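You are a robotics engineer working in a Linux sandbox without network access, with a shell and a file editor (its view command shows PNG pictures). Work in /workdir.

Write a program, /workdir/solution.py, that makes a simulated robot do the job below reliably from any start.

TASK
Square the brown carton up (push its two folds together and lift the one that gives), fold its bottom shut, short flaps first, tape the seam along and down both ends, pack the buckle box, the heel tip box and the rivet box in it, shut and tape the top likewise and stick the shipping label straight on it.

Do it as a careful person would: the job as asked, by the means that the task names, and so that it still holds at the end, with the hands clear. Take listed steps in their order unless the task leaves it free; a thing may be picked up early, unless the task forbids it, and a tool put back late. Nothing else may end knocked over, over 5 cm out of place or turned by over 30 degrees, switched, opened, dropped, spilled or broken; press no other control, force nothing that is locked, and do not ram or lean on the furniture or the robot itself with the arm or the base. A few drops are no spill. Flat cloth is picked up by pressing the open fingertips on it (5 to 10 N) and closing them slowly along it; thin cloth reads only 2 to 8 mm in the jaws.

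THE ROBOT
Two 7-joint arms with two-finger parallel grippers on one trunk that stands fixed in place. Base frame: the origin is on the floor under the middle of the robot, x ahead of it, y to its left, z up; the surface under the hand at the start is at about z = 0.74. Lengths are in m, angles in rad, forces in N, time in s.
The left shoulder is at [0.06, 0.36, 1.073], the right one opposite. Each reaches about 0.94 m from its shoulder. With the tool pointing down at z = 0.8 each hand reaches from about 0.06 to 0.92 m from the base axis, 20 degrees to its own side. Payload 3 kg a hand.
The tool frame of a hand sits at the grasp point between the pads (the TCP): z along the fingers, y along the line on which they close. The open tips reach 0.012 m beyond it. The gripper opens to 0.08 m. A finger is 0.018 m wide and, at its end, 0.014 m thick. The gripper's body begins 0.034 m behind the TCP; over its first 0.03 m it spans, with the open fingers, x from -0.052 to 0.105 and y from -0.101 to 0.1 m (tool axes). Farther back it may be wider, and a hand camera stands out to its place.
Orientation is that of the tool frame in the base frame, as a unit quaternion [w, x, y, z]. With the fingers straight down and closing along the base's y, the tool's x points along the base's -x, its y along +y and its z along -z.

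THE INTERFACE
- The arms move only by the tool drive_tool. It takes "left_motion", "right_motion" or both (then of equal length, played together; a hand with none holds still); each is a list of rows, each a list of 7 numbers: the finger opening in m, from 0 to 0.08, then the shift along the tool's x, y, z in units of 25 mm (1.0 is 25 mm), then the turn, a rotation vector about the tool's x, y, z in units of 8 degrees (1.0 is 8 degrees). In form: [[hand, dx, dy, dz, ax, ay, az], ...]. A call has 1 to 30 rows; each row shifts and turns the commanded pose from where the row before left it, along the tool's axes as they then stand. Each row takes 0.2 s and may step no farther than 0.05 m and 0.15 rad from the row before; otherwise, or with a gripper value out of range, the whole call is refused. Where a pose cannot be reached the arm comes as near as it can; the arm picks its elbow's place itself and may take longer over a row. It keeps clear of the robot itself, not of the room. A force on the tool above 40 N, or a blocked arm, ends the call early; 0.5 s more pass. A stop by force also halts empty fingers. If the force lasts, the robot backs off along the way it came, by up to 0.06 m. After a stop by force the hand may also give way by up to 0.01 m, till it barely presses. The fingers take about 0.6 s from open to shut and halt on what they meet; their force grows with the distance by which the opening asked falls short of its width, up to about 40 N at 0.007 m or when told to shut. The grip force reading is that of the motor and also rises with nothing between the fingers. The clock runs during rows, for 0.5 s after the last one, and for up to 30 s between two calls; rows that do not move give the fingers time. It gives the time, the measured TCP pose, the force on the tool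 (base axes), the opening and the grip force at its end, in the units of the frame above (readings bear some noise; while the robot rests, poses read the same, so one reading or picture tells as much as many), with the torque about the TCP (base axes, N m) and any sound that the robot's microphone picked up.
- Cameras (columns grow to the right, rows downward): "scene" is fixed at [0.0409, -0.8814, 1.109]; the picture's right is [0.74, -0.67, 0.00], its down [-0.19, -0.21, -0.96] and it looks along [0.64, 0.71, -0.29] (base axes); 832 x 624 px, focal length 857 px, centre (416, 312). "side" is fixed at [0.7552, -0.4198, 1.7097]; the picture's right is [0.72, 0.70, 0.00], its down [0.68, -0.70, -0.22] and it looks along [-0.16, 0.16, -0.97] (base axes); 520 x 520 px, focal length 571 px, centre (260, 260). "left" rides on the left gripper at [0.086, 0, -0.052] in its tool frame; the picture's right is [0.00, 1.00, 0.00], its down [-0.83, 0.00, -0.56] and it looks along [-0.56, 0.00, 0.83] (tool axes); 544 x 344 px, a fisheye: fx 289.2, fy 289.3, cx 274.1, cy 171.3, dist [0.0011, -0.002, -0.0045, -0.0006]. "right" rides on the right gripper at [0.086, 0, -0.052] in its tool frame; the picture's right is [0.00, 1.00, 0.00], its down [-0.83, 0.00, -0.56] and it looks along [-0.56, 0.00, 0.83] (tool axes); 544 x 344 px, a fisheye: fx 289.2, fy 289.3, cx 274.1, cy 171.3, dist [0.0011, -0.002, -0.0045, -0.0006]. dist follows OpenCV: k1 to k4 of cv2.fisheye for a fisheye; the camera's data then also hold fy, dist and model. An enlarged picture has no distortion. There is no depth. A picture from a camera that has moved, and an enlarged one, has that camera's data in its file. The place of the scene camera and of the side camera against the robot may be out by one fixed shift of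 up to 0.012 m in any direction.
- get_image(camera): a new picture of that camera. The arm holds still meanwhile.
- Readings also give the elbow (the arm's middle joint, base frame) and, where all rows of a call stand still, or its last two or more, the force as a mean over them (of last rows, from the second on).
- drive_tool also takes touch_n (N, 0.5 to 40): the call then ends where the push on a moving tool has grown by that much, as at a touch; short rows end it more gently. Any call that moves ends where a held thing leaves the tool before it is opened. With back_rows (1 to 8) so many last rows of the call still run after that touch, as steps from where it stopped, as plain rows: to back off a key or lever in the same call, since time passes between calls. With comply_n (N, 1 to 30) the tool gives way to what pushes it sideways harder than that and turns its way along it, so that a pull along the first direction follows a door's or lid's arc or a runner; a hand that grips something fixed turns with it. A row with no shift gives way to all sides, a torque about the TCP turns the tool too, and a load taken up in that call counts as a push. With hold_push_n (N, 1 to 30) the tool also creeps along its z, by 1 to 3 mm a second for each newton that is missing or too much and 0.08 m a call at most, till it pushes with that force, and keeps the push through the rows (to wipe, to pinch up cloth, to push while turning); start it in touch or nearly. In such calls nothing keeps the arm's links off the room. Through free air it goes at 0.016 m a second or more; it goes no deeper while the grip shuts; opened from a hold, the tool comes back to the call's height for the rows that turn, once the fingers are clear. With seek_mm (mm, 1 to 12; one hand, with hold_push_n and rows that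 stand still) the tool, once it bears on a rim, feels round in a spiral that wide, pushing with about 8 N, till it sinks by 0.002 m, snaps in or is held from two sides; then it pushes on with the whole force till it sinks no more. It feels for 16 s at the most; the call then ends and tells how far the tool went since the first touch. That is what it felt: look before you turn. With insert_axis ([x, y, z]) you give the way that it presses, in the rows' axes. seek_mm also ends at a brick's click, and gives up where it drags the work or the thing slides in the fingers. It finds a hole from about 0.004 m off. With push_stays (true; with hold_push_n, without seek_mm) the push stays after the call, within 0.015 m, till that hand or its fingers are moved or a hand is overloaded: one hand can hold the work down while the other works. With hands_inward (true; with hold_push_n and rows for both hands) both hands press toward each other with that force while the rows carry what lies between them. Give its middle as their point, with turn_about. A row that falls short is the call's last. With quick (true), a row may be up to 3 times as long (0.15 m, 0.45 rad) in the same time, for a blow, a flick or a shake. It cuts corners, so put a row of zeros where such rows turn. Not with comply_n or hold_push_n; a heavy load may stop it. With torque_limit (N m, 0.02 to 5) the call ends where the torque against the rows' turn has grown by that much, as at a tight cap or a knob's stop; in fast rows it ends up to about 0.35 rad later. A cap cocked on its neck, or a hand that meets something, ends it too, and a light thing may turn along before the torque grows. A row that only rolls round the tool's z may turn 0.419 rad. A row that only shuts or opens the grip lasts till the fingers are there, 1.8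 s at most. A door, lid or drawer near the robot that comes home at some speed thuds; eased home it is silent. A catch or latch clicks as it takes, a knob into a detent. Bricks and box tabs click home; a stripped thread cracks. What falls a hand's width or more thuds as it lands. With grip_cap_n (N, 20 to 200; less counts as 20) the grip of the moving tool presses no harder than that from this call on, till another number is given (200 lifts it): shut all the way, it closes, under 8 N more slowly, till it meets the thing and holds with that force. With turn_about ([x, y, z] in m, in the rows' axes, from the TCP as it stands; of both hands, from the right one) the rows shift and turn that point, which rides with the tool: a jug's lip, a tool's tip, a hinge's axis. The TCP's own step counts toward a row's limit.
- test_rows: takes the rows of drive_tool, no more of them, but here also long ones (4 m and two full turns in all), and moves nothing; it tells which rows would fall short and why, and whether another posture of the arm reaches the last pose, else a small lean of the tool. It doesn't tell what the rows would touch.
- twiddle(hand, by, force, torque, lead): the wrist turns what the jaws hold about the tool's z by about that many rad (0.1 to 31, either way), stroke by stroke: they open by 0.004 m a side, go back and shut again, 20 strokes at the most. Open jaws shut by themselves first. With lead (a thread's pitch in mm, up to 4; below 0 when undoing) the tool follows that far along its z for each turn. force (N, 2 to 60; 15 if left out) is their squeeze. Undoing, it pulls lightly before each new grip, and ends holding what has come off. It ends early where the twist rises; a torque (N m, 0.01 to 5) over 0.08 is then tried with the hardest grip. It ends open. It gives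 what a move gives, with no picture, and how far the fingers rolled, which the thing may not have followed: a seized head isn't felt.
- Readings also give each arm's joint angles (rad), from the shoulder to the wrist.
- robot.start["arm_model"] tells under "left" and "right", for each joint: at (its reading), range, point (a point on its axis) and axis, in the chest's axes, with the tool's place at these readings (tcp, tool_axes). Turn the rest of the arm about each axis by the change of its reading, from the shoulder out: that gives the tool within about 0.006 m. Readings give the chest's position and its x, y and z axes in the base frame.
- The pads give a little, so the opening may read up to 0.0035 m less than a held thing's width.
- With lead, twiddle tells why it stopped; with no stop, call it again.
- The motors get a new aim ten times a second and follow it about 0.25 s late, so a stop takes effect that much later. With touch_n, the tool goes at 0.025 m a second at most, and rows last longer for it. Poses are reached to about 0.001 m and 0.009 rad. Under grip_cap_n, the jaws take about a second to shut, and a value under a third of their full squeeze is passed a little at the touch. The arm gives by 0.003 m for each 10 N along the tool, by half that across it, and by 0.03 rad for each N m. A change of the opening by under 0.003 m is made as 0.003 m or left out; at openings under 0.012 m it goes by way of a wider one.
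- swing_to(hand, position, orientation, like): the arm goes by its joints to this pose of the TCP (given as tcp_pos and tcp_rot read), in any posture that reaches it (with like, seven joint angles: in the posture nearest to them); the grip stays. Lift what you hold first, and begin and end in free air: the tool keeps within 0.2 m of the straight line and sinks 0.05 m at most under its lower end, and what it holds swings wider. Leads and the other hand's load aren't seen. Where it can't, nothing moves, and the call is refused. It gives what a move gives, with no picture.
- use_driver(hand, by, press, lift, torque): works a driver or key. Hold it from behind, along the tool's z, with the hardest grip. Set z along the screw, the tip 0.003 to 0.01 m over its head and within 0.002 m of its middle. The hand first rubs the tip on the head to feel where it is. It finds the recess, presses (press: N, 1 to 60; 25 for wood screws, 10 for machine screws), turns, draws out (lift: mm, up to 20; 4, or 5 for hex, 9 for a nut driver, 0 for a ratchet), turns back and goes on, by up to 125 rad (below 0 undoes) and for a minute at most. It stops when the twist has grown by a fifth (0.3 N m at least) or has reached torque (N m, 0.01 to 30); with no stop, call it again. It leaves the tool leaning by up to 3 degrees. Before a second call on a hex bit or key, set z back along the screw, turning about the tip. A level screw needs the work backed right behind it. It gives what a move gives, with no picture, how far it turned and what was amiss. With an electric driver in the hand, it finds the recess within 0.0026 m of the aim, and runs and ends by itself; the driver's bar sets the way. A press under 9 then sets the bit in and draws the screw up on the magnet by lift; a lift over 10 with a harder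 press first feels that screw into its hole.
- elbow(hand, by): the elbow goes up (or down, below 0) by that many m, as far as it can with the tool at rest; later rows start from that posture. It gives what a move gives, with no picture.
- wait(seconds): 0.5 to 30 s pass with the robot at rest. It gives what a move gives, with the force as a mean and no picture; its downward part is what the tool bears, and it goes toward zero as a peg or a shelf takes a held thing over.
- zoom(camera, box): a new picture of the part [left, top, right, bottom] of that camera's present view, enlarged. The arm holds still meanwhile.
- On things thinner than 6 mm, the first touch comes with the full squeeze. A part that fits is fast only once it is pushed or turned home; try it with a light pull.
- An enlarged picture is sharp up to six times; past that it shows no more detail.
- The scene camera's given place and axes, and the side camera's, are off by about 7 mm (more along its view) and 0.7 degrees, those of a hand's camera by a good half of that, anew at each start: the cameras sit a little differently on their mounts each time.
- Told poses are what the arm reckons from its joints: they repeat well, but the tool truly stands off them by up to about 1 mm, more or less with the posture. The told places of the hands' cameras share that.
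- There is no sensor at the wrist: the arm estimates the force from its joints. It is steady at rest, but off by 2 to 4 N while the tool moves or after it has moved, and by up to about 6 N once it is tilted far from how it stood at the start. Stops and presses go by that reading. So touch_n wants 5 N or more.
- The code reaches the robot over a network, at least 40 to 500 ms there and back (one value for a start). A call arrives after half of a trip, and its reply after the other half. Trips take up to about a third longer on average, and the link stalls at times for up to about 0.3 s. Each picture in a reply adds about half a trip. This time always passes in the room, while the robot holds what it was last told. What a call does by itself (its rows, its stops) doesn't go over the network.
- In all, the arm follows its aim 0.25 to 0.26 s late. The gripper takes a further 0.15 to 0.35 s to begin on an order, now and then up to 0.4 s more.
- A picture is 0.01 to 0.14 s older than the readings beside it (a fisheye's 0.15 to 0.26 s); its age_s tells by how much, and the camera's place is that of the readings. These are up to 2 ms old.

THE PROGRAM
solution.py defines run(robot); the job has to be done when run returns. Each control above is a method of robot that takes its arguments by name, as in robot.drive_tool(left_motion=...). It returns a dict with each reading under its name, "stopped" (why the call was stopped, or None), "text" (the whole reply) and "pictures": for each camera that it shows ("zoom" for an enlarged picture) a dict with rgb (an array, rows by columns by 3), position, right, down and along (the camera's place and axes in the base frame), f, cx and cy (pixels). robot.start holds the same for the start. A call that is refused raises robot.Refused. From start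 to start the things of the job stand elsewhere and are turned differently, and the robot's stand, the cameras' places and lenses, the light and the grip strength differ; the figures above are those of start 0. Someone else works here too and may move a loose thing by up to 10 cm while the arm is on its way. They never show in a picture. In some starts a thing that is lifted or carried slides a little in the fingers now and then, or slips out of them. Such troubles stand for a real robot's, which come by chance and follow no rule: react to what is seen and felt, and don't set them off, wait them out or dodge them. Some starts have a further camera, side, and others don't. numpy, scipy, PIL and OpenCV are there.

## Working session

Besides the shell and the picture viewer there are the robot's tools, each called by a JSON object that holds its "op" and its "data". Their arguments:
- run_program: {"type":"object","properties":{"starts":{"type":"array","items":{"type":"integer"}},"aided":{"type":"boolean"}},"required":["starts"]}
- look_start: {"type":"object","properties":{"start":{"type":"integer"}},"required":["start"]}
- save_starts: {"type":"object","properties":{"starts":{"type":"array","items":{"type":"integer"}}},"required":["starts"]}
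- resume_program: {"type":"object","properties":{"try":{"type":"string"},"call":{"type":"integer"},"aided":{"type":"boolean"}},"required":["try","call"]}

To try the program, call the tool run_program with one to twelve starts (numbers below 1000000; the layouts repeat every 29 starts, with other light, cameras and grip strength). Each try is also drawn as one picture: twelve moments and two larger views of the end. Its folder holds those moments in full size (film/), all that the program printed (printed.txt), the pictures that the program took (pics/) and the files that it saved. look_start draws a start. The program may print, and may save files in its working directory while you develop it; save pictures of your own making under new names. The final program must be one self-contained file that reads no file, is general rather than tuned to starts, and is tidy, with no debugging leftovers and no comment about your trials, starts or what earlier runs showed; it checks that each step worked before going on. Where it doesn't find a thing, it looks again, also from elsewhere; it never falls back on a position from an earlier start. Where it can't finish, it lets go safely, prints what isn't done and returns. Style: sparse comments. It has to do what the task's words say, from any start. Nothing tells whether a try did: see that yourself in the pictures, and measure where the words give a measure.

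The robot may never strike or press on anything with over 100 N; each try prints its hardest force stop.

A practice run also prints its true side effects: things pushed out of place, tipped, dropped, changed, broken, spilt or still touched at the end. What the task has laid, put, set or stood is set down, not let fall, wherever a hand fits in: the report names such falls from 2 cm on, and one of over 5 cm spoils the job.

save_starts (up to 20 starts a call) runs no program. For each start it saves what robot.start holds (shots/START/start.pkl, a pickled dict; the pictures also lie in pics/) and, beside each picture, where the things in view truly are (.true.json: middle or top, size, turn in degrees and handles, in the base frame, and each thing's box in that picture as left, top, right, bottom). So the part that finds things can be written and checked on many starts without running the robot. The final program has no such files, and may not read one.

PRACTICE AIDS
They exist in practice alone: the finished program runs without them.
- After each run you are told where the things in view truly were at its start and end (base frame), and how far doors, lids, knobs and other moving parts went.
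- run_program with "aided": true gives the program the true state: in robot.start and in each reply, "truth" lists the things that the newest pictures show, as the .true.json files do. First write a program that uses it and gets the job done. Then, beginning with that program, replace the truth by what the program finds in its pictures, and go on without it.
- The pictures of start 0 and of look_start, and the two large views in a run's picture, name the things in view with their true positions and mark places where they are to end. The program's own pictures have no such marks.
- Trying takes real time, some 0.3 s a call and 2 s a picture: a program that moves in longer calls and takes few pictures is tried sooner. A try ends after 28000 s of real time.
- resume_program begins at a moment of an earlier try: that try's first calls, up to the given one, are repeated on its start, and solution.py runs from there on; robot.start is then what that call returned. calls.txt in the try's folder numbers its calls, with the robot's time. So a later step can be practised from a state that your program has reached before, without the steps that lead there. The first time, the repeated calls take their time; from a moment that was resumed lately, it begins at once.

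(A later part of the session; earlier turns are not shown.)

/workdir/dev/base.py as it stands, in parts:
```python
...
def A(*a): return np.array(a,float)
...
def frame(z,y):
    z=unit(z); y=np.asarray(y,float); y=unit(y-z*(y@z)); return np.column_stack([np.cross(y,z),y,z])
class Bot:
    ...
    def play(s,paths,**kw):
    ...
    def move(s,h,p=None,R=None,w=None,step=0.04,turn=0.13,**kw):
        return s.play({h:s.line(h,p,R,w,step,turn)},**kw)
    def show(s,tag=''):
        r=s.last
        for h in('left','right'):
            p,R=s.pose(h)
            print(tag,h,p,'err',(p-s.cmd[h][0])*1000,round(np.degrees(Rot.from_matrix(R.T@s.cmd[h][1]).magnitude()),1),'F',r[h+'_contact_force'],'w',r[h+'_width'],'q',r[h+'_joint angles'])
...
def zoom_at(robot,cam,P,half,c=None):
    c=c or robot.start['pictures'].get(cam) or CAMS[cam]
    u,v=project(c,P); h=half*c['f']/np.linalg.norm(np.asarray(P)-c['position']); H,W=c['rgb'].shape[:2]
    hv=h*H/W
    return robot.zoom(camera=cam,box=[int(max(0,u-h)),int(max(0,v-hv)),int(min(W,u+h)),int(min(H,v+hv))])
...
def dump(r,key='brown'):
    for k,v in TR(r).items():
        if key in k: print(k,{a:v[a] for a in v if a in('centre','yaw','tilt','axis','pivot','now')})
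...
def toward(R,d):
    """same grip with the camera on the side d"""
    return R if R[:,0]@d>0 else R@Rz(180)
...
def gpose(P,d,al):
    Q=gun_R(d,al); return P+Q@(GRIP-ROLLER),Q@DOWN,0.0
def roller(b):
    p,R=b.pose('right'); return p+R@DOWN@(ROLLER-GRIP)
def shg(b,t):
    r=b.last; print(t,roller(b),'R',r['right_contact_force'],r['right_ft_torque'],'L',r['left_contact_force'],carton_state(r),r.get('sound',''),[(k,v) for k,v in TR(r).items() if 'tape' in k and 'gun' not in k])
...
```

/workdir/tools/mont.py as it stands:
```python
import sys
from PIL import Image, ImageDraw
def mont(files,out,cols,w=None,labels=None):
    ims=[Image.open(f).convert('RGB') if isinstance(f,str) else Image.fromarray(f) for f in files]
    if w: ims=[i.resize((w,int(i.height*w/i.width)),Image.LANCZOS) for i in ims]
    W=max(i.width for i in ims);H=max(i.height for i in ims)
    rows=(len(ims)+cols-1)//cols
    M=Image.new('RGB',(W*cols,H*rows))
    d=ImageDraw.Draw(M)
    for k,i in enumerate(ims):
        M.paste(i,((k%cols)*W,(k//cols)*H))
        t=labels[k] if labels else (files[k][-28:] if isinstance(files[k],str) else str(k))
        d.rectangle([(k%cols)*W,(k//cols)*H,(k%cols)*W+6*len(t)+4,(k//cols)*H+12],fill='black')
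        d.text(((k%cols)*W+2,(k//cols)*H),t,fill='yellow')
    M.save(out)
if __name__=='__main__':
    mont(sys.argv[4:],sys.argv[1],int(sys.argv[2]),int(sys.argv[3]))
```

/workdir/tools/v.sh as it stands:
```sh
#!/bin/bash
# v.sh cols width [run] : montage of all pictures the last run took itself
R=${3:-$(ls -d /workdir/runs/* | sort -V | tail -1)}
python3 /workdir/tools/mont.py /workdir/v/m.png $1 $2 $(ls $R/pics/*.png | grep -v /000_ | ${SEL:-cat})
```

```bash
cd /workdir; R=$(ls -d runs/* | sort -V | tail -1); cut -c1-330 $R/printed.txt | head -16; SEL="tail -4" tools/v.sh 2 700
```

```text
40 C[0.53, -0.324, 0.864] yaw0.0 tilt90 rw88.6 | B: l88.0 r88.8 f48.8 b67.7 | T: l-0.0 f1.4 b1.2  [2.2, -0.6, 2.4] [-1.5, -0.3, 0.1] 
right out C[0.53, -0.324, 0.864] yaw0.0 tilt90 rw88.6 | B: l87.9 r88.8 f48.7 b67.7 | T: l-0.0 f1.4 b1.1  [2.5, 0.0, 2.9] [-0.6, 0.5, 0.1] 
40 C[0.529, -0.327, 0.864] yaw0.0 tilt90 rw89.1 | B: l87.5 r86.9 f48.5 b39.9 | T: l-0.0 f1.3 b0.2  [2.9, -0.3, 1.9] [-1.3, -0.1, 0.6] 
open C[0.529, -0.327, 0.864] yaw0.0 tilt90 rw89.1 | B: l87.5 r86.8 f48.5 b39.0 | T: l-0.0 f1.3 b0.2  [2.9, -0.2, -0.1] [-1.4, -0.3, 0.5] 
0 every row is in reach
-0.02 every row is in reach
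-0.04 left hand would fall short: row 5, 6 (row 5: the arm would meet the other arm; short by 0.03 m and 0.0 rad; no clear posture reaches the last pose from here; it does with the tool turned by [0.0, -0.262, 0.017] rad about the base axes)
-0.06 left hand would fall short: row 4, 5, 6 (row 4: the arm would meet the other arm; short by 0.026 m and 0.0 rad; no clear posture reaches the last pose from here; it does with the tool turned by [0.0, -0.209, -0.175] rad about the base axes)
left out C[0.529, -0.327, 0.864] yaw0.0 tilt90 rw89.1 | B: l87.5 r86.8 f48.5 b39.0 | T: l-0.0 f1.3 b0.2  [2.7, 0.1, -1.1] [-1.3, -0.3, 0.5] 
[ 0.529 -0.25   0.   ] [1. 0. 0.]
 left [ 0.4688 -0.2504  1.0777] err [0. 0. 0.] 0.0 F [0.2, 1.0, -0.2] w 0.0245 q [0.979, 0.635, 0.002, 1.131, 0.0, 1.375, 0.979]
 right [ 0.5245 -0.4517  1.0605] err [-0.5     1.8285 -2.4017] 0.2 F [-1.7, 0.4, 0.8] w 0.0403 q [-0.019, -0.014, -0.438, 2.166, 0.686, 1.44, -2.281]
swung C[0.549, -0.333, 0.864] yaw0.0 tilt90 rw89.1 | B: l87.5 r86.8 f48.5 b38.9 | T: l-0.0 f1.3 b0.2  [0.2, 1.0, -0.2] [-1.7, 0.4, 0.8] 
50 C[0.55, -0.334, 0.864] yaw0.0 tilt90 rw89.2 | B: l87.7 r87.1 f53.3 b44.4 | T: l-0.0 f1.4 b0.1  [0.1, 2.6, 2.7] [-2.3, 0.4, 0.1] 
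70 C[0.55, -0.336, 0.864] yaw0.0 tilt90 rw89.4 | B: l88.6 r88.2 f70.5 b63.2 | T: l-0.0 f1.4 b-0.1  [0.5, 2.5, 4.8] [-2.2, 0.3, 0.2] 
90 C[0.551, -0.336, 0.864] yaw0.0 tilt90 rw89.3 | B: l89.5 r89.4 f85.8 b84.2 | T: l-0.0 f1.0 b0.7  [0.7, 0.8, 7.5] [-2.2, 0.4, 0.1] 
```

View /workdir/v/m.png

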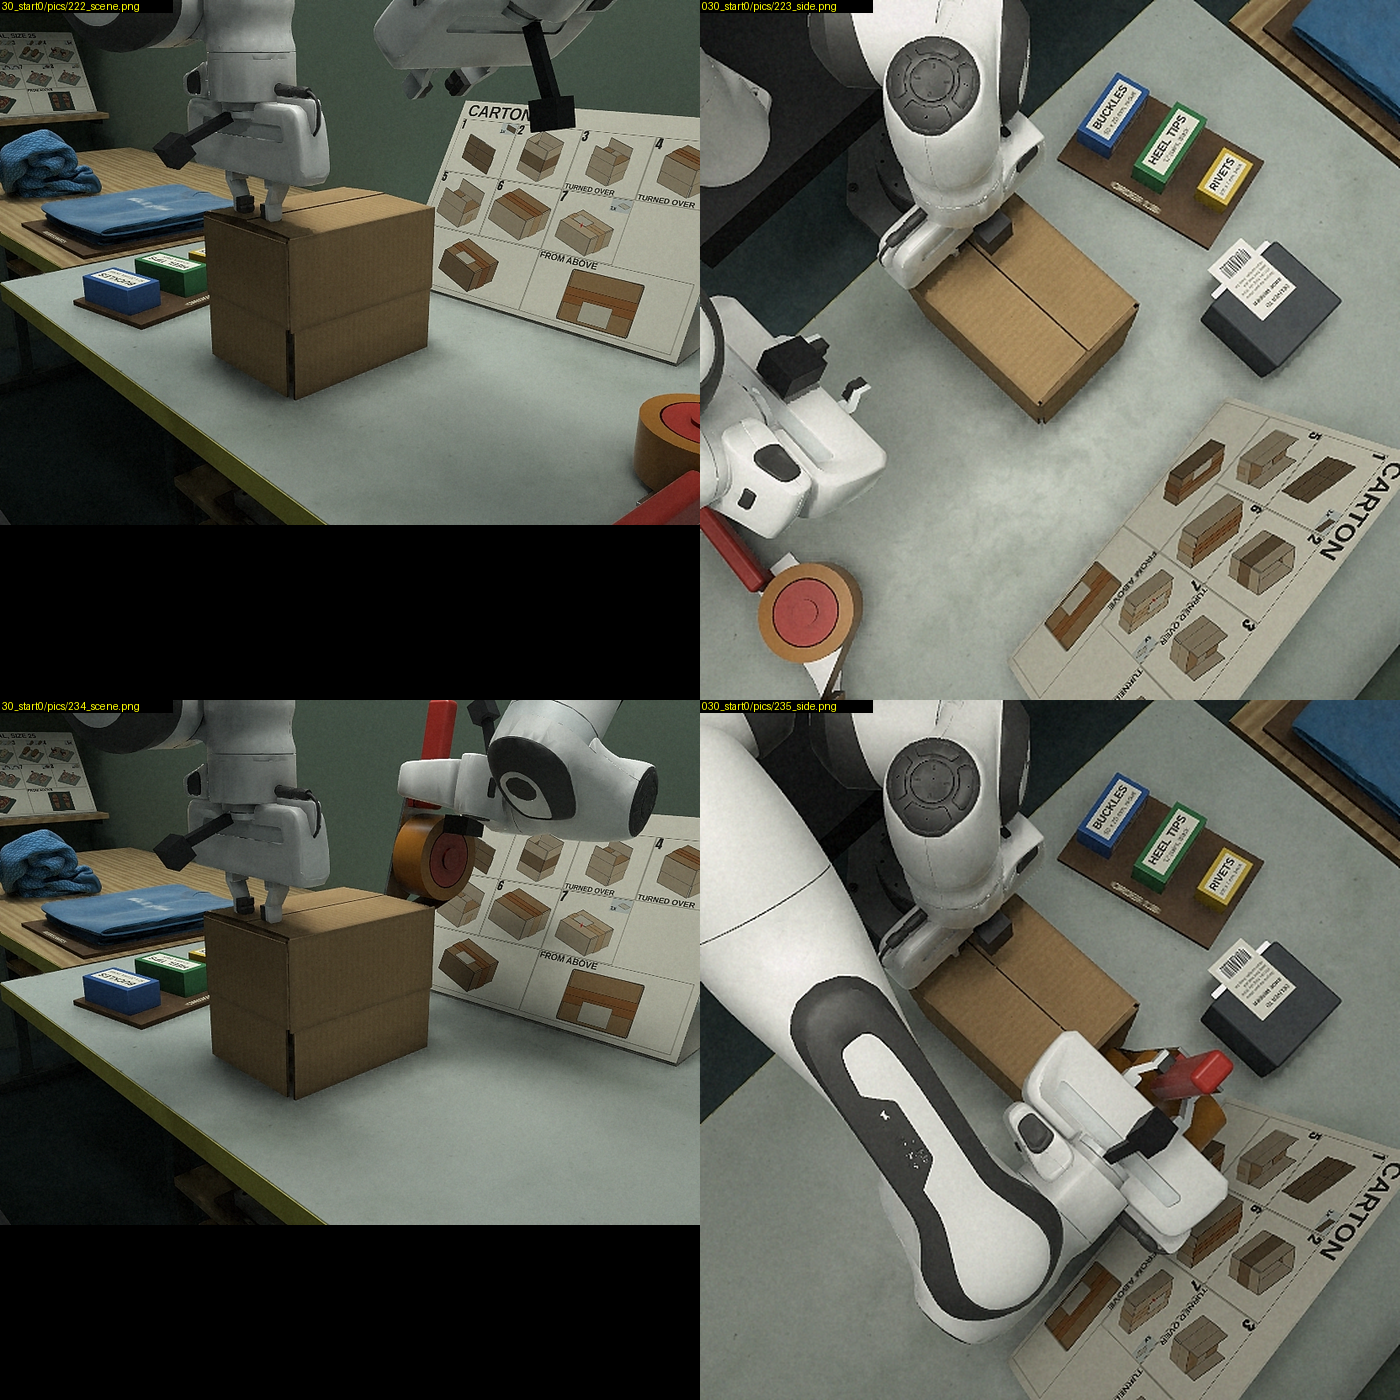

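```bash
cd /workdir; tail -3 runs/030_start0/calls.txt
cat > dev/e1.py <<'EOF'
def run(robot):
    b=Bot(robot); b.w['left']=0.035; b.w['right']=0.0
    c,e,n=A(0.551,-0.259,0),A(1,0,0),A(0,1,0)
    off=A(0.001,-0.002,0.003)
    def go(x,z,al=100,step=0.005,tag=None): b.move('right',*gpose(c+e*x+UP*z+off,-e,al),step=step,turn=0.05); shg(b,f'{x:.4f},{z:.3f}')
    sc=robot.get_image(camera='scene')['pictures']['scene']
    go(0.128,0.865)
    for x in(0.121,0.118,0.115,0.112): go(x,0.865)
    for z in(0.875,0.89,0.905): go(0.112,z)
    zoom_at(robot,'scene',c+e*0.11+UP*0.92,0.08,sc)
    for a in(20,45,70,90):
        go(0.1085-0.008+0.012*np.cos(np.radians(a)),0.914-0.006+0.012*np.sin(np.radians(a)))
    zoom_at(robot,'scene',c+e*0.11+UP*0.92,0.08,sc)
    for x in(0.08,0.06,0.04): go(x,0.92)
    zoom_at(robot,'scene',c+e*0.08+UP*0.92,0.08,sc); robot.get_image(camera='side'); dump(b.last,'tape')
EOF
cat dev/base.py dev/cam.py dev/e1.py > solution.py
```

```text
182 418.2 s drive_tool
183 418.4 s get_image
184 418.8 s get_image
```

{"op": "resume_program", "data": {"try": "030_start0", "call": 184, "aided": true}}

```text
start 0: the program ran to its end; ended at 440 s after 20 calls; force stops 0; side effects: ct carton back bottom is still touched; ct carton front bottom is still touched; ct gun is still touched; picture: runs/031_start0/film.png
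truly, at the start (base frame, m): brown carton middle [0.55, -0.288, 0.742], turned -98.0 degrees; buckle box middle [0.436, 0.031, 0.766], turned 101.0 degrees; brown carton inside top [0.509, -0.282, 0.818], turned -98.0 degrees; heel tip box middle [0.522, 0.048, 0.767], turned 101.0 degrees; rivet box middle [0.604, 0.064, 0.764], turned 101.0 degrees; shipping label middle [0.722, -0.034, 0.815], turned -91.0 degrees; brown carton front bottom flap middle [0.465, -0.275, 0.742], turned to 0.0 degrees (shut 90.0, open 0.0); brown carton left bottom flap middle [0.473, -0.246, 0.748], turned to 0.0 degrees (shut 90.0, open 0.0); brown carton back bottom flap middle [0.444, -0.424, 0.751], turned to 0.0 degrees (shut 90.0, open 0.0); brown carton right bottom flap middle [0.443, -0.454, 0.744], turned to -0.0 degrees (shut 90.0, open 0.0); brown carton left wall middle [0.555, -0.258, 0.748], turned to 2.0 degrees (shut 90.0, open 0.0); brown carton back wall middle [0.529, -0.436, 0.751], turned to 178.0 degrees (shut 90.0, open 0.0); brown carton right wall middle [0.525, -0.466, 0.744], turned to 2.0 degrees (shut 90.0, open 0.0); order board middle [0.521, 0.038, 0.744], turned 11.0 degrees; brown carton left top flap middle [0.636, -0.269, 0.748], turned to 0.0 degrees (shut 90.0, open 0.0); brown carton front top flap middle [0.636, -0.3, 0.742], turned to 0.0 degrees (shut 90.0, open 0.0)
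truly, at the end (base frame, m): brown carton middle [0.549, -0.336, 0.864], turned 0.0 degrees; buckle box middle [0.436, 0.031, 0.766], turned 101.0 degrees; brown carton inside top [0.549, -0.259, 0.906], turned 0.0 degrees; heel tip box middle [0.522, 0.048, 0.767], turned 101.0 degrees; rivet box middle [0.604, 0.064, 0.764], turned 101.0 degrees; shipping label middle [0.722, -0.034, 0.815], turned -91.0 degrees; brown carton left bottom flap middle [0.48, -0.26, 0.908], turned to 89.7 degrees (shut 90.0, open 0.0); brown carton left wall middle [0.442, -0.26, 0.864], turned to 89.8 degrees (shut 90.0, open 0.0); red tape gun middle [0.665, -0.262, 1.055], turned 179.0 degrees; brown carton back bottom flap middle [0.549, -0.221, 0.912], turned to 89.8 degrees (shut 90.0, open 0.0); brown carton front bottom flap middle [0.549, -0.298, 0.912], turned to 89.9 degrees (shut 90.0, open 0.0); brown carton back wall middle [0.548, -0.182, 0.864], turned to 90.2 degrees (shut 90.0, open 0.0); brown carton left top flap middle [0.442, -0.26, 0.782], turned to -0.0 degrees (shut 90.0, open 0.0); brown carton right bottom flap middle [0.618, -0.259, 0.908], turned to 89.7 degrees (shut 90.0, open 0.0); brown carton front top flap middle [0.549, -0.336, 0.778], turned to 0.6 degrees (shut 90.0, open 0.0); brown carton right wall middle [0.656, -0.258, 0.864], turned to 89.8 degrees (shut 90.0, open 0.0)
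truly, parts that move: brown carton front bottom flap turns from 90 (shut) to 0 (open) degrees: 0 at the start, 0 to 89.9 on the way, 89.9 at the end; brown carton left bottom flap turns from 90 (shut) to 0 (open) degrees: 0 at the start, 0 to 89.7 on the way, 89.7 at the end; brown carton back bottom flap turns from 90 (shut) to 0 (open) degrees: 0 at the start, 0 to 89.8 on the way, 89.8 at the end; brown carton right bottom flap turns from 90 (shut) to 0 (open) degrees: -0 at the start, -0 to 89.7 on the way, 89.7 at the end; brown carton left wall turns from 90 (shut) to 0 (open) degrees: 2 at the start, 2 to 89.8 on the way, 89.8 at the end; brown carton back wall turns from 90 (shut) to 0 (open) degrees: 178 at the start, 90.2 to 178 on the way, 90.2 at the end; brown carton right wall turns from 90 (shut) to 0 (open) degrees: 2 at the start, 2 to 89.8 on the way, 89.8 at the end; brown carton left top flap turns from 90 (shut) to 0 (open) degrees: 0 at the start, 0 to 0 on the way, -0 at the end
12] L [0.0, 1.5, 6.8] C[0.551, -0.336, 0.864] yaw0.0 tilt90 rw89.3 | B: l89.6 r89.6 f89.0 b88.7 | T: l-0.0 f0.7   []
0.1150,0.865 [ 0.6715 -0.2613  0.8674] R [0.4, 2.3, -2.0] [0.07, -0.79, -0.17] L [-0.5, 1.9, 7.0] C[0.55, -0.336, 0.864] yaw0.0 tilt90 rw89.3 | B: l89.6 r89.6 f89.0 b88.7 | T: l-0.0 f0.7   []
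0.1120,0.865 [ 0.6708 -0.2613  0.8665] R [2.5, 1.6, -2.1] [0.07, -1.11, -0.15] L [-2.1, 2.4, 7.2] C[0.55, -0.336, 0.864] yaw0.0 tilt90 rw89.3 | B: l89.6 r89.6 f89.0 b88.7 | T: l-0.0 f0.7   []
0.1120,0.875 [ 0.6697 -0.2618  0.8763] R [2.0, 0.7, -2.6] [-0.13, -1.1, -0.38] L [-2.5, 2.3, 7.4] C[0.549, -0.336, 0.864] yaw0.0 tilt90 rw89.3 | B: l89.6 r89.6 f89.1 b88.7 | T: l-0.0 f0.7   []
0.1120,0.890 [ 0.6695 -0.2617  0.8911] R [1.2, 0.3, -2.5] [-0.15, -1.02, -0.46] L [-2.8, 2.3, 7.5] C[0.549, -0.336, 0.864] yaw0.0 tilt90 rw89.3 | B: l89.6 r89.6 f89.1 b88.8 | T: l-0.0 f0.7   []
0.1120,0.905 [ 0.6693 -0.2618  0.906 ] R [1.4, 0.9, -3.4] [0.01, -1.01, -0.27] L [-3.0, 2.2, 7.0] C[0.549, -0.336, 0.864] yaw0.0 tilt90 rw89.3 | B: l89.6 r89.6 f89.1 b88.9 | T: l-0.0 f0.8   []
0.1118,0.912 [ 0.6671 -0.2619  0.9157] R [0.4, 1.1, 0.1] [-0.12, -0.71, -0.28] L [-1.5, 1.0, 5.8] C[0.55, -0.336, 0.864] yaw0.0 tilt90 rw89.3 | B: l89.6 r89.6 f89.2 b88.9 | T: l-0.0 f0.8   []
0.1090,0.916 [ 0.663  -0.2616  0.9187] R [0.4, 1.5, -1.4] [-0.16, -0.58, -0.28] L [-2.2, 1.5, 6.6] C[0.55, -0.336, 0.864] yaw0.0 tilt90 rw89.3 | B: l89.6 r89.6 f89.2 b88.9 | T: l-0.0 f0.8   []
0.1046,0.919 [ 0.6606 -0.2611  0.9224] R [2.4, 0.8, 0.3] [-0.01, -0.72, -0.35] L [-2.1, 1.5, 6.4] C[0.55, -0.336, 0.864] yaw0.0 tilt90 rw89.3 | B: l89.6 r89.6 f89.2 b88.9 | T: l-0.0 f0.8   []
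0.1005,0.920 [ 0.6543 -0.261   0.9251] R [1.1, 0.2, 3.2] [0.02, -0.33, -0.22] L [-1.9, 1.5, 5.3] C[0.549, -0.336, 0.864] yaw0.0 tilt90 rw89.8 | B: l89.7 r89.7 f89.5 b89.4 | T: l-0.0 f0.8   []
0.0800,0.920 [ 0.6295 -0.2614  0.9254] R [-2.1, 1.6, 4.7] [-0.1, 0.28, -0.14] L [-1.3, 1.2, 4.5] C[0.549, -0.336, 0.864] yaw0.0 tilt90 rw89.8 | B: l89.7 r89.7 f89.9 b89.8 | T: l-0.0 f0.7   []
0.0600,0.920 [ 0.6093 -0.2612  0.9252] R [-2.1, 1.1, 4.8] [0.01, 0.28, -0.16] L [-1.7, 1.7, 5.2] C[0.549, -0.336, 0.864] yaw0.0 tilt90 rw89.8 | B: l89.7 r89.7 f89.9 b89.8 | T: l-0.0 f0.7   []
0.0400,0.920 [ 0.5898 -0.2617  0.9251] R [-2.8, 1.4, 5.6] [0.04, 0.32, -0.17] L [-1.2, 1.5, 4.6] C[0.549, -0.336, 0.864] yaw0.0 tilt90 rw89.8 | B: l89.7 r89.7 f89.9 b89.8 | T: l-0.0 f0.6   []
red tape gun {'centre': [0.665, -0.262, 1.055], 'yaw': 179.0, 'tilt': 90}
```

```bash
cd /workdir; R=$(ls -d runs/* | sort -V | tail -1); cut -c1-230 $R/printed.txt | head -8; SEL="tail -4" tools/v.sh 2 640
```

```text
0.1280,0.865 [ 0.6803 -0.2623  0.8683] R [-2.8, 1.3, -1.9] [-0.14, -0.27, -0.3] L [0.4, 1.6, 6.6] C[0.551, -0.336, 0.864] yaw0.0 tilt90 rw89.3 | B: l89.6 r89.6 f89.0 b88.7 | T: l-0.0 f0.7   []
0.1210,0.865 [ 0.6733 -0.2621  0.8681] R [-2.4, 1.4, -3.1] [0.06, -0.11, -0.23] L [0.0, 1.8, 7.0] C[0.551, -0.336, 0.864] yaw0.0 tilt90 rw89.3 | B: l89.6 r89.6 f89.0 b88.7 | T: l-0.0 f0.7   []
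0.1180,0.865 [ 0.6722 -0.2608  0.8674] R [-0.5, 2.1, -3.2] [0.05, -0.47, -0.12] L [0.0, 1.5, 6.8] C[0.551, -0.336, 0.864] yaw0.0 tilt90 rw89.3 | B: l89.6 r89.6 f89.0 b88.7 | T: l-0.0 f0.7   []
0.1150,0.865 [ 0.6715 -0.2613  0.8674] R [0.4, 2.3, -2.0] [0.07, -0.79, -0.17] L [-0.5, 1.9, 7.0] C[0.55, -0.336, 0.864] yaw0.0 tilt90 rw89.3 | B: l89.6 r89.6 f89.0 b88.7 | T: l-0.0 f0.7   []
0.1120,0.865 [ 0.6708 -0.2613  0.8665] R [2.5, 1.6, -2.1] [0.07, -1.11, -0.15] L [-2.1, 2.4, 7.2] C[0.55, -0.336, 0.864] yaw0.0 tilt90 rw89.3 | B: l89.6 r89.6 f89.0 b88.7 | T: l-0.0 f0.7   []
0.1120,0.875 [ 0.6697 -0.2618  0.8763] R [2.0, 0.7, -2.6] [-0.13, -1.1, -0.38] L [-2.5, 2.3, 7.4] C[0.549, -0.336, 0.864] yaw0.0 tilt90 rw89.3 | B: l89.6 r89.6 f89.1 b88.7 | T: l-0.0 f0.7   []
0.1120,0.890 [ 0.6695 -0.2617  0.8911] R [1.2, 0.3, -2.5] [-0.15, -1.02, -0.46] L [-2.8, 2.3, 7.5] C[0.549, -0.336, 0.864] yaw0.0 tilt90 rw89.3 | B: l89.6 r89.6 f89.1 b88.8 | T: l-0.0 f0.7   []
0.1120,0.905 [ 0.6693 -0.2618  0.906 ] R [1.4, 0.9, -3.4] [0.01, -1.01, -0.27] L [-3.0, 2.2, 7.0] C[0.549, -0.336, 0.864] yaw0.0 tilt90 rw89.3 | B: l89.6 r89.6 f89.1 b88.9 | T: l-0.0 f0.8   []
```

View /workdir/v/m.png

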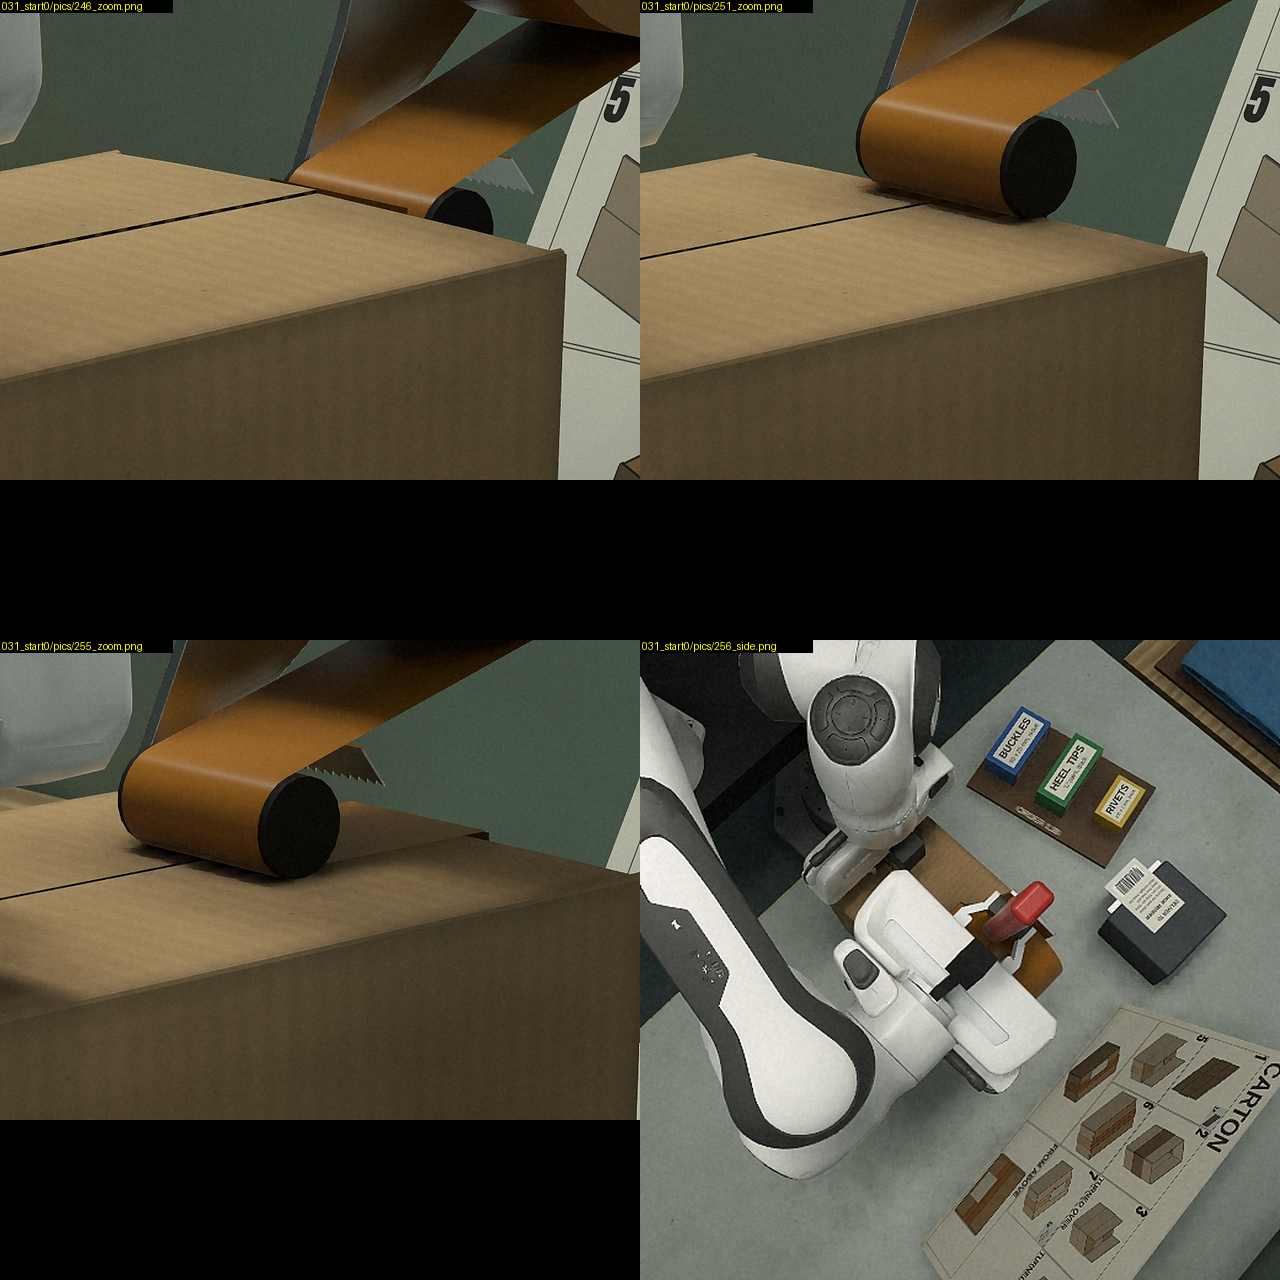

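```bash
cd /workdir; tail -2 runs/031_start0/calls.txt
cat > dev/e1.py <<'EOF'
def run(robot):
    b=Bot(robot); b.w['left']=0.035; b.w['right']=0.0
    c,e,n=A(0.549,-0.259,0),A(1,0,0),A(0,1,0)
    off=A(0.001,-0.002,0.003)
    def go(x,z,al=100,step=0.005): 
        P0=go.P; a0=go.a; P=c+e*x+UP*z+off; k=int(max(np.linalg.norm(P-P0)/step,abs(al-a0)/3))+1
        b.play({'right':[gpose(P0+(P-P0)*i/k,-e,a0+(al-a0)*i/k) for i in range(1,k+1)]}); go.P,go.a=P,al; shg(b,f'{x:.4f},{z:.3f},{al}')
    go.P=roller(b)+A(0.001,-0.002,0.003); go.a=100
    sc=robot.get_image(camera='scene')['pictures']['scene']
    go(0.04,0.92)
    p,R=b.cmd['left']; b.move('left',p+UP*0.03,step=0.01); b.move('left',p+UP*0.05+n*0.2); shg(b,'left off')
    go(-0.02,0.92,75); go(-0.085,0.92,42); b.show()
    robot.get_image(camera='scene')
    R=toward(frame(-UP,n),e); P=c+e*0.02+n*0.035+UP*0.926
    b.move('left',P+UP*0.05+n*0.12,toward(frame(-UP,e),n),0.05); b.move('left',P+UP*0.03); b.move('left',P-UP*0.003,step=0.005); shg(b,'left on'); b.show()
    go(-0.1005,0.92,42)
    for a in(70,45,20,0):
        go(-(0.1085-0.008+0.012*np.cos(np.radians(a))),0.914-0.006+0.012*np.sin(np.radians(a)),42)
    for z in(0.89,0.875,0.862): go(-0.1125,z,42)
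    b.show()
    zoom_at(robot,'scene',c-e*0.11+UP*0.88,0.08,sc)
    for al in(48,54,60): go(-0.1125,0.862,al)
    zoom_at(robot,'scene',c-e*0.11+UP*0.88,0.08,sc)
    go(-0.13,0.862,60); go(-0.16,0.87,60)
    zoom_at(robot,'scene',c-e*0.11+UP*0.88,0.08,sc)
EOF
cat dev/base.py dev/cam.py dev/e1.py > solution.py
```

```text
203 439.3 s zoom
204 439.6 s get_image
```

{"op": "resume_program", "data": {"try": "031_start0", "call": 204, "aided": true}}

```text
start 0: the program crashed; ended at 473 s after 22 calls; force stops 1, the hardest at 47 N; side effects: ct carton back bottom is still touched; ct gun is still touched; picture: runs/032_start0/film.png
truly, at the start (base frame, m): brown carton middle [0.55, -0.288, 0.742], turned -98.0 degrees; buckle box middle [0.436, 0.031, 0.766], turned 101.0 degrees; brown carton inside top [0.509, -0.282, 0.818], turned -98.0 degrees; heel tip box middle [0.522, 0.048, 0.767], turned 101.0 degrees; rivet box middle [0.604, 0.064, 0.764], turned 101.0 degrees; shipping label middle [0.722, -0.034, 0.815], turned -91.0 degrees; brown carton front bottom flap middle [0.465, -0.275, 0.742], turned to 0.0 degrees (shut 90.0, open 0.0); brown carton left bottom flap middle [0.473, -0.246, 0.748], turned to 0.0 degrees (shut 90.0, open 0.0); brown carton back bottom flap middle [0.444, -0.424, 0.751], turned to 0.0 degrees (shut 90.0, open 0.0); brown carton right bottom flap middle [0.443, -0.454, 0.744], turned to -0.0 degrees (shut 90.0, open 0.0); brown carton left wall middle [0.555, -0.258, 0.748], turned to 2.0 degrees (shut 90.0, open 0.0); brown carton back wall middle [0.529, -0.436, 0.751], turned to 178.0 degrees (shut 90.0, open 0.0); brown carton right wall middle [0.525, -0.466, 0.744], turned to 2.0 degrees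 (shut 90.0, open 0.0); order board middle [0.521, 0.038, 0.744], turned 11.0 degrees; brown carton left top flap middle [0.636, -0.269, 0.748], turned to 0.0 degrees (shut 90.0, open 0.0); brown carton front top flap middle [0.636, -0.3, 0.742], turned to 0.0 degrees (shut 90.0, open 0.0)
truly, at the end (base frame, m): brown carton middle [0.549, -0.333, 0.864], turned 1.0 degrees; buckle box middle [0.436, 0.031, 0.766], turned 101.0 degrees; brown carton inside top [0.549, -0.257, 0.906], turned 1.0 degrees; heel tip box middle [0.522, 0.048, 0.767], turned 101.0 degrees; rivet box middle [0.604, 0.064, 0.764], turned 101.0 degrees; shipping label middle [0.722, -0.034, 0.815], turned -91.0 degrees; brown carton back bottom flap middle [0.548, -0.218, 0.912], turned to 89.9 degrees (shut 90.0, open 0.0); brown carton right bottom flap middle [0.617, -0.256, 0.908], turned to 89.7 degrees (shut 90.0, open 0.0); red tape gun middle [0.386, -0.26, 1.033], turned 2.0 degrees; brown carton back wall middle [0.548, -0.18, 0.864], turned to 90.2 degrees (shut 90.0, open 0.0); brown carton front bottom flap middle [0.549, -0.295, 0.912], turned to 90.0 degrees (shut 90.0, open 0.0); brown carton right wall middle [0.656, -0.256, 0.864], turned to 89.8 degrees (shut 90.0, open 0.0); brown carton left bottom flap middle [0.48, -0.257, 0.908], turned to 89.7 degrees (shut 90.0, open 0.0); brown carton left wall middle [0.442, -0.258, 0.864], turned to 89.8 degrees (shut 90.0, open 0.0); brown carton back top flap middle [0.548, -0.182, 0.778], turned to 2.8 degrees (shut 90.0, open 0.0); brown carton front top flap middle [0.549, -0.334, 0.778], turned to -1.2 degrees (shut 90.0, open 0.0)
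truly, parts that move: brown carton front bottom flap turns from 90 (shut) to 0 (open) degrees: 0 at the start, 0 to 90 on the way, 90 at the end; brown carton left bottom flap turns from 90 (shut) to 0 (open) degrees: 0 at the start, 0 to 89.7 on the way, 89.7 at the end; brown carton back bottom flap turns from 90 (shut) to 0 (open) degrees: 0 at the start, 0 to 89.9 on the way, 89.9 at the end; brown carton right bottom flap turns from 90 (shut) to 0 (open) degrees: -0 at the start, -0 to 89.7 on the way, 89.7 at the end; brown carton left wall turns from 90 (shut) to 0 (open) degrees: 2 at the start, 2 to 89.8 on the way, 89.8 at the end; brown carton back wall turns from 90 (shut) to 0 (open) degrees: 178 at the start, 90.2 to 178 on the way, 90.2 at the end; brown carton right wall turns from 90 (shut) to 0 (open) degrees: 2 at the start, 2 to 89.8 on the way, 89.8 at the end; brown carton left top flap turns from 90 (shut) to 0 (open) degrees: 0 at the start, 0 to 0 on the way, -0 at the end
, 0.5, 9.1] C[0.549, -0.337, 0.864] yaw0.0 tilt90 rw89.8 | B: l89.7 r89.7 f89.9 b89.9 | T: l-0.0 f1.5   []
-0.1125,0.890,42 [ 0.4469 -0.2595  0.8991] R [-4.6, 1.5, 12.0] [-0.3, -1.65, -0.22] L [1.7, 0.6, 9.1] C[0.549, -0.337, 0.864] yaw0.0 tilt90 rw89.8 | B: l89.7 r89.7 f89.9 b89.9 | T: l-0.0 f1.5   []
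-0.1125,0.875,42 [ 0.4479 -0.2592  0.8856] R [-4.5, 1.0, 13.5] [-0.29, -1.8, -0.14] L [1.6, 0.3, 9.1] C[0.549, -0.337, 0.864] yaw0.0 tilt90 rw89.8 | B: l89.7 r89.7 f89.9 b89.9 | T: l-0.0 f1.5   []
-0.1125,0.862,42 [ 0.4497 -0.2595  0.8741] R [-5.1, 1.1, 13.2] [-0.19, -2.13, -0.19] L [1.6, 0.4, 9.1] C[0.549, -0.337, 0.864] yaw0.0 tilt90 rw89.8 | B: l89.7 r89.7 f90.0 b89.9 | T: l-0.0 f1.5   []
 left [ 0.5705 -0.2242  0.9258] err [ 1.5 -0.2  2.8] 0.3 F [1.6, 0.4, 9.1] w 0.05 q [0.787, 0.918, 0.112, 1.042, -0.096, 1.183, -0.679]
 right [ 0.3211 -0.2611  1.0144] err [ 0.9253 -0.1    -0.5115] 4.5 F [-5.1, 1.1, 13.2] w 0.0294 q [-0.094, -0.258, -0.363, 2.923, 1.129, 1.696, -0.461]
-0.1125,0.862,48 [ 0.4436 -0.2574  0.8718] R [-24.0, -0.6, 18.4] [-0.36, -1.71, -0.08] L [13.6, 1.0, 7.6] C[0.549, -0.334, 0.864] yaw0.0 tilt90 rw89.8 | B: l89.7 r89.7 f90.0 b89.9 | T: f-0.6 b2.2   []
STOP stopped in row 3 (right hand): the force on the tool passed its limit at 47 N (the reading
-0.1125,0.862,54 [ 0.4454 -0.2571  0.8753] R [-3.6, 1.5, 6.9] [-0.28, -1.07, -0.35] L [0.5, -1.1, 1.5] C[0.549, -0.334, 0.864] yaw1.0 tilt90 rw89.8 | B: l89.7 r89.7 f90.0 b89.9 | T: f-1.1 b2.7   []
Traceback (most recent call last):
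  File "solution.py", line 182, in run
    for al in(48,54,60): go(-0.1125,0.862,al)
                         ~~^^^^^^^^^^^^^^^^^^
  File "solution.py", line 167, in go
    b.play({'right':[gpose(P0+(P-P0)*i/k,-e,a0+(al-a0)*i/k) for i in range(1,k+1)]}); go.P,go.a=P,al; shg(b,f'{x:.4f},{z:.3f},{al}')
    ~~~~~~^^^^^^^^^^^^^^^^^^^^^^^^^^^^^^^^^^^^^^^^^^^^^^^^^^^^^^^^^^^^^^^^^^^^^^^^^^
  File "solution.py", line 35, in play
    r=s.r.drive_tool(**{h+'_motion':s.rows(h,p[i:i+30]) for h,p in paths.items()},**kw)
Refused: row 1 steps farther than a row can; nothing moved
```

```bash
cd /workdir; R=$(ls -d runs/* | sort -V | tail -1); cut -c1-200 $R/printed.txt | head -14; SEL="tail -4" tools/v.sh 2 640
```

```text
0.0400,0.920,100 [ 0.5903 -0.2618  0.9251] R [-1.2, 0.7, 7.2] [-0.15, 0.28, -0.04] L [-1.6, 1.7, 5.0] C[0.549, -0.336, 0.864] yaw0.0 tilt90 rw89.8 | B: l89.7 r89.7 f89.9 b89.8 | T: l-0.0 f0.6   []
left off [ 0.5898 -0.2611  0.9252] R [-1.6, 1.0, 7.4] [-0.25, 0.34, -0.16] L [0.2, 0.5, -1.0] C[0.549, -0.336, 0.864] yaw0.0 tilt90 rw89.8 | B: l89.7 r89.7 f89.9 b89.8 | T: l-0.0   []
-0.0200,0.920,75 [ 0.5351 -0.2606  0.9256] R [-2.2, 0.9, 14.0] [-0.33, -0.41, -0.25] L [0.0, 1.1, -0.5] C[0.549, -0.336, 0.864] yaw0.0 tilt90 rw89.8 | B: l89.7 r89.7 f89.9 b89.8 | T: l-0.0   []
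-0.0850,0.920,42 [ 0.4714 -0.2605  0.925 ] R [-0.9, 0.9, 5.8] [-0.18, -0.79, -0.05] L [0.7, 0.1, -1.1] C[0.549, -0.336, 0.864] yaw0.0 tilt90 rw89.8 | B: l89.7 r89.7 f89.9 b89.8 | T: l-0.0   []
 left [ 0.4693 -0.05    0.9727] err [ 0.7  0.4 -3.3] 0.1 F [0.7, 0.1, -1.1] w 0.0353 q [0.864, 0.208, -0.08, 2.068, 0.024, 0.869, 0.773]
 right [ 0.3485 -0.2612  1.0704] err [ 0.8253 -0.2    -2.5115] 2.2 F [-0.9, 0.9, 5.8] w 0.022 q [-0.093, -0.387, -0.33, 2.864, 1.178, 1.719, -0.234]
left on [ 0.4706 -0.2613  0.925 ] R [-4.9, -0.3, 7.8] [-0.29, -0.88, -0.24] L [1.3, 2.6, 9.5] C[0.549, -0.337, 0.864] yaw0.0 tilt90 rw89.8 | B: l89.7 r89.7 f89.9 b89.8 | T: l-0.0 f1.1   []
 left [ 0.5706 -0.2237  0.9259] err [1.6 0.3 2.9] 0.2 F [1.3, 2.6, 9.5] w 0.0504 q [0.785, 0.916, 0.113, 1.042, -0.094, 1.185, -0.681]
 right [ 0.3477 -0.2613  1.0704] err [ 0.0253 -0.3    -2.5115] 2.2 F [-4.9, -0.3, 7.8] w 0.022 q [-0.094, -0.394, -0.33, 2.868, 1.178, 1.716, -0.23]
-0.1005,0.920,42 [ 0.4563 -0.2598  0.925 ] R [-3.2, 0.7, 5.2] [0.05, -0.92, -0.25] L [1.8, 0.8, 9.1] C[0.549, -0.337, 0.864] yaw0.0 tilt90 rw89.8 | B: l89.7 r89.7 f89.9 b89.9 | T: l-0.0 f1.5   []
-0.1046,0.919,42 [ 0.4529 -0.2595  0.925 ] R [-2.4, 0.4, 5.9] [-0.06, -1.0, -0.15] L [1.6, 0.9, 9.2] C[0.549, -0.337, 0.864] yaw0.0 tilt90 rw89.8 | B: l89.7 r89.7 f89.9 b89.9 | T: l-0.0 f1.5   []
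-0.1090,0.916,42 [ 0.4495 -0.2599  0.9233] R [-2.0, 1.1, 8.6] [-0.18, -1.16, -0.12] L [1.5, 0.8, 9.4] C[0.549, -0.337, 0.864] yaw0.0 tilt90 rw89.8 | B: l89.7 r89.7 f89.9 b89.9 | T: l-0.0 f1.5   []
-0.1118,0.912,42 [ 0.4458 -0.2596  0.92  ] R [-4.7, 1.4, 10.8] [-0.01, -1.28, -0.26] L [1.6, 0.7, 9.3] C[0.549, -0.337, 0.864] yaw0.0 tilt90 rw89.8 | B: l89.7 r89.7 f89.9 b89.9 | T: l-0.0 f1.5   []
-0.1125,0.908,42 [ 0.4453 -0.2586  0.9162] R [-4.8, 0.6, 11.5] [-0.22, -1.38, -0.23] L [1.8, 0.5, 9.1] C[0.549, -0.337, 0.864] yaw0.0 tilt90 rw89.8 | B: l89.7 r89.7 f89.9 b89.9 | T: l-0.0 f1.5   []
```

View /workdir/v/m.png

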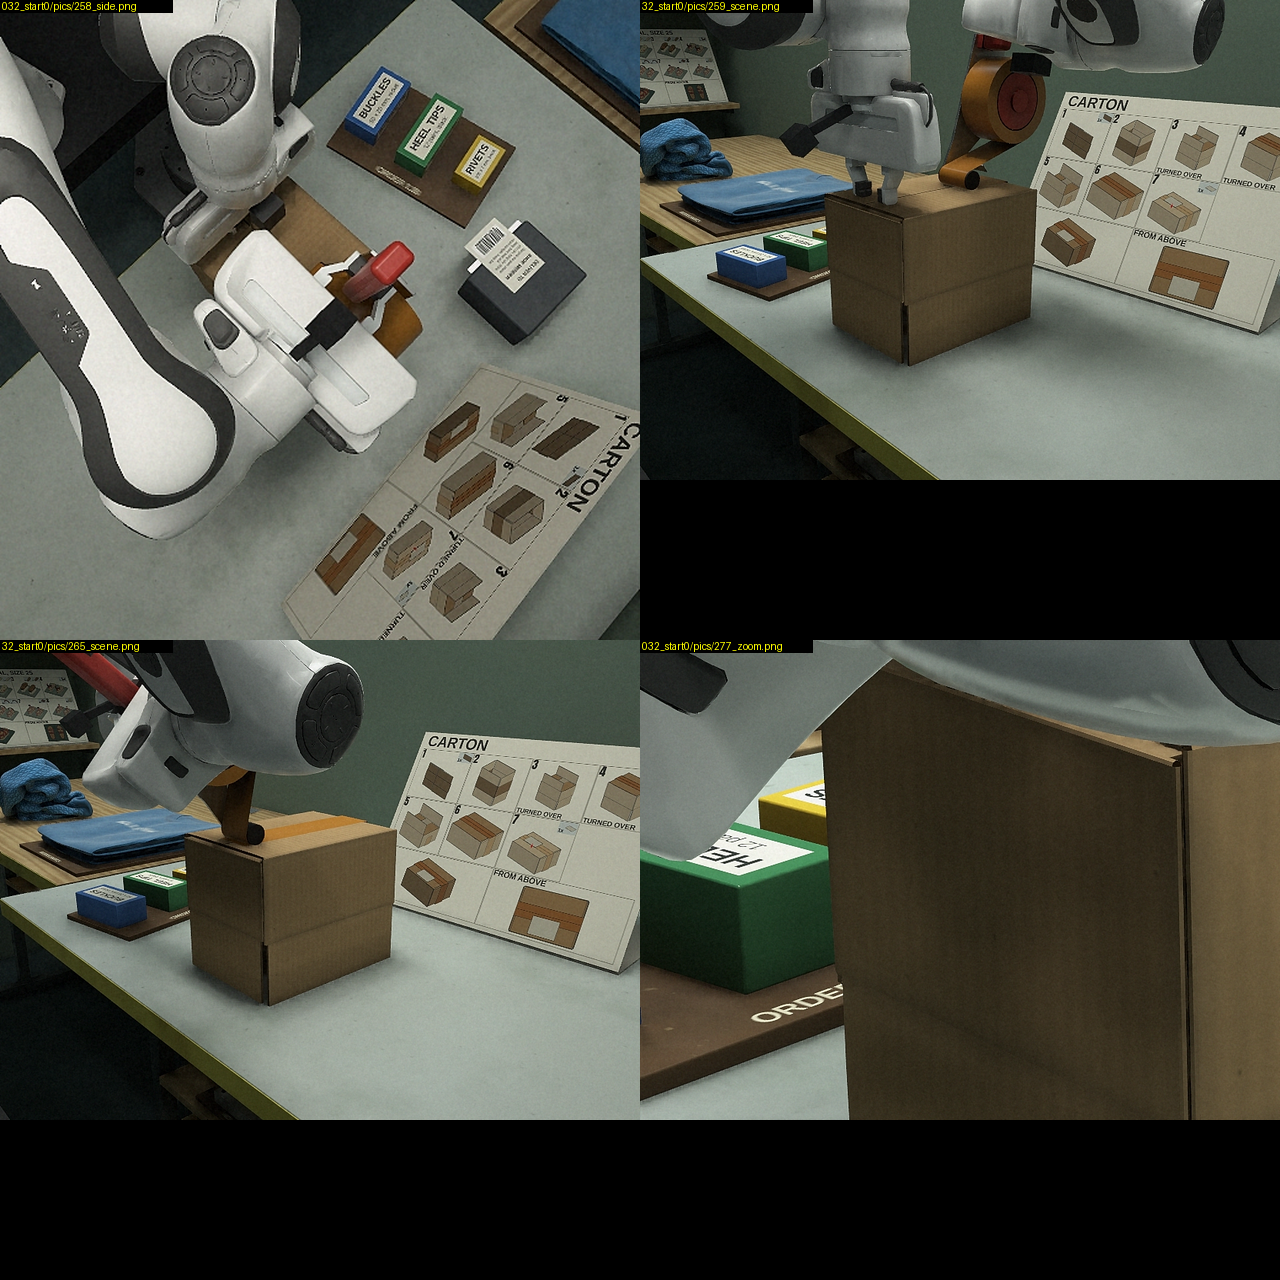

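```bash
cd /workdir
python3 - <<'EOF'
s=open('/workdir/dev/e1.py').read()
s=s[:s.index("    go(0.04,0.92)")]+'''    go(0.04,0.922)
    p,R=b.cmd['left']; b.move('left',p+UP*0.03,step=0.01); b.move('left',p+UP*0.05+n*0.2); shg(b,'left off')
    go(-0.02,0.922,75); go(-0.085,0.922,42)
    P=c+e*0.02+n*0.035+UP*0.926
    b.move('left',P+UP*0.05+n*0.12,toward(frame(-UP,e),n),0.05); b.move('left',P+UP*0.03); b.move('left',P-UP*0.003,step=0.005); shg(b,'left on')
    go(-0.108,0.922,42); go(-0.118,0.919,42); go(-0.122,0.912,42); go(-0.120,0.903,42)
    for z in(0.895,0.88,0.865): go(-0.1165,z,42)
    b.show()
    b.move('left',w=0.05)
    zoom_at(robot,'scene',c-e*0.11+UP*0.88,0.08,sc)
    for al in(46,50,54,58,62): go(-0.1175,0.865,al)
    zoom_at(robot,'scene',c-e*0.11+UP*0.88,0.08,sc)
    go(-0.13,0.865,62); go(-0.16,0.875,62)
    zoom_at(robot,'scene',c-e*0.11+UP*0.88,0.08,sc)
    go(-0.16,0.97,75)
    zoom_at(robot,'scene',c-e*0.11+UP*0.9,0.12,sc)
'''
open('/workdir/dev/e1.py','w').write(s)
EOF
cat dev/base.py dev/cam.py dev/e1.py > solution.py
```

```text
(no output)
```

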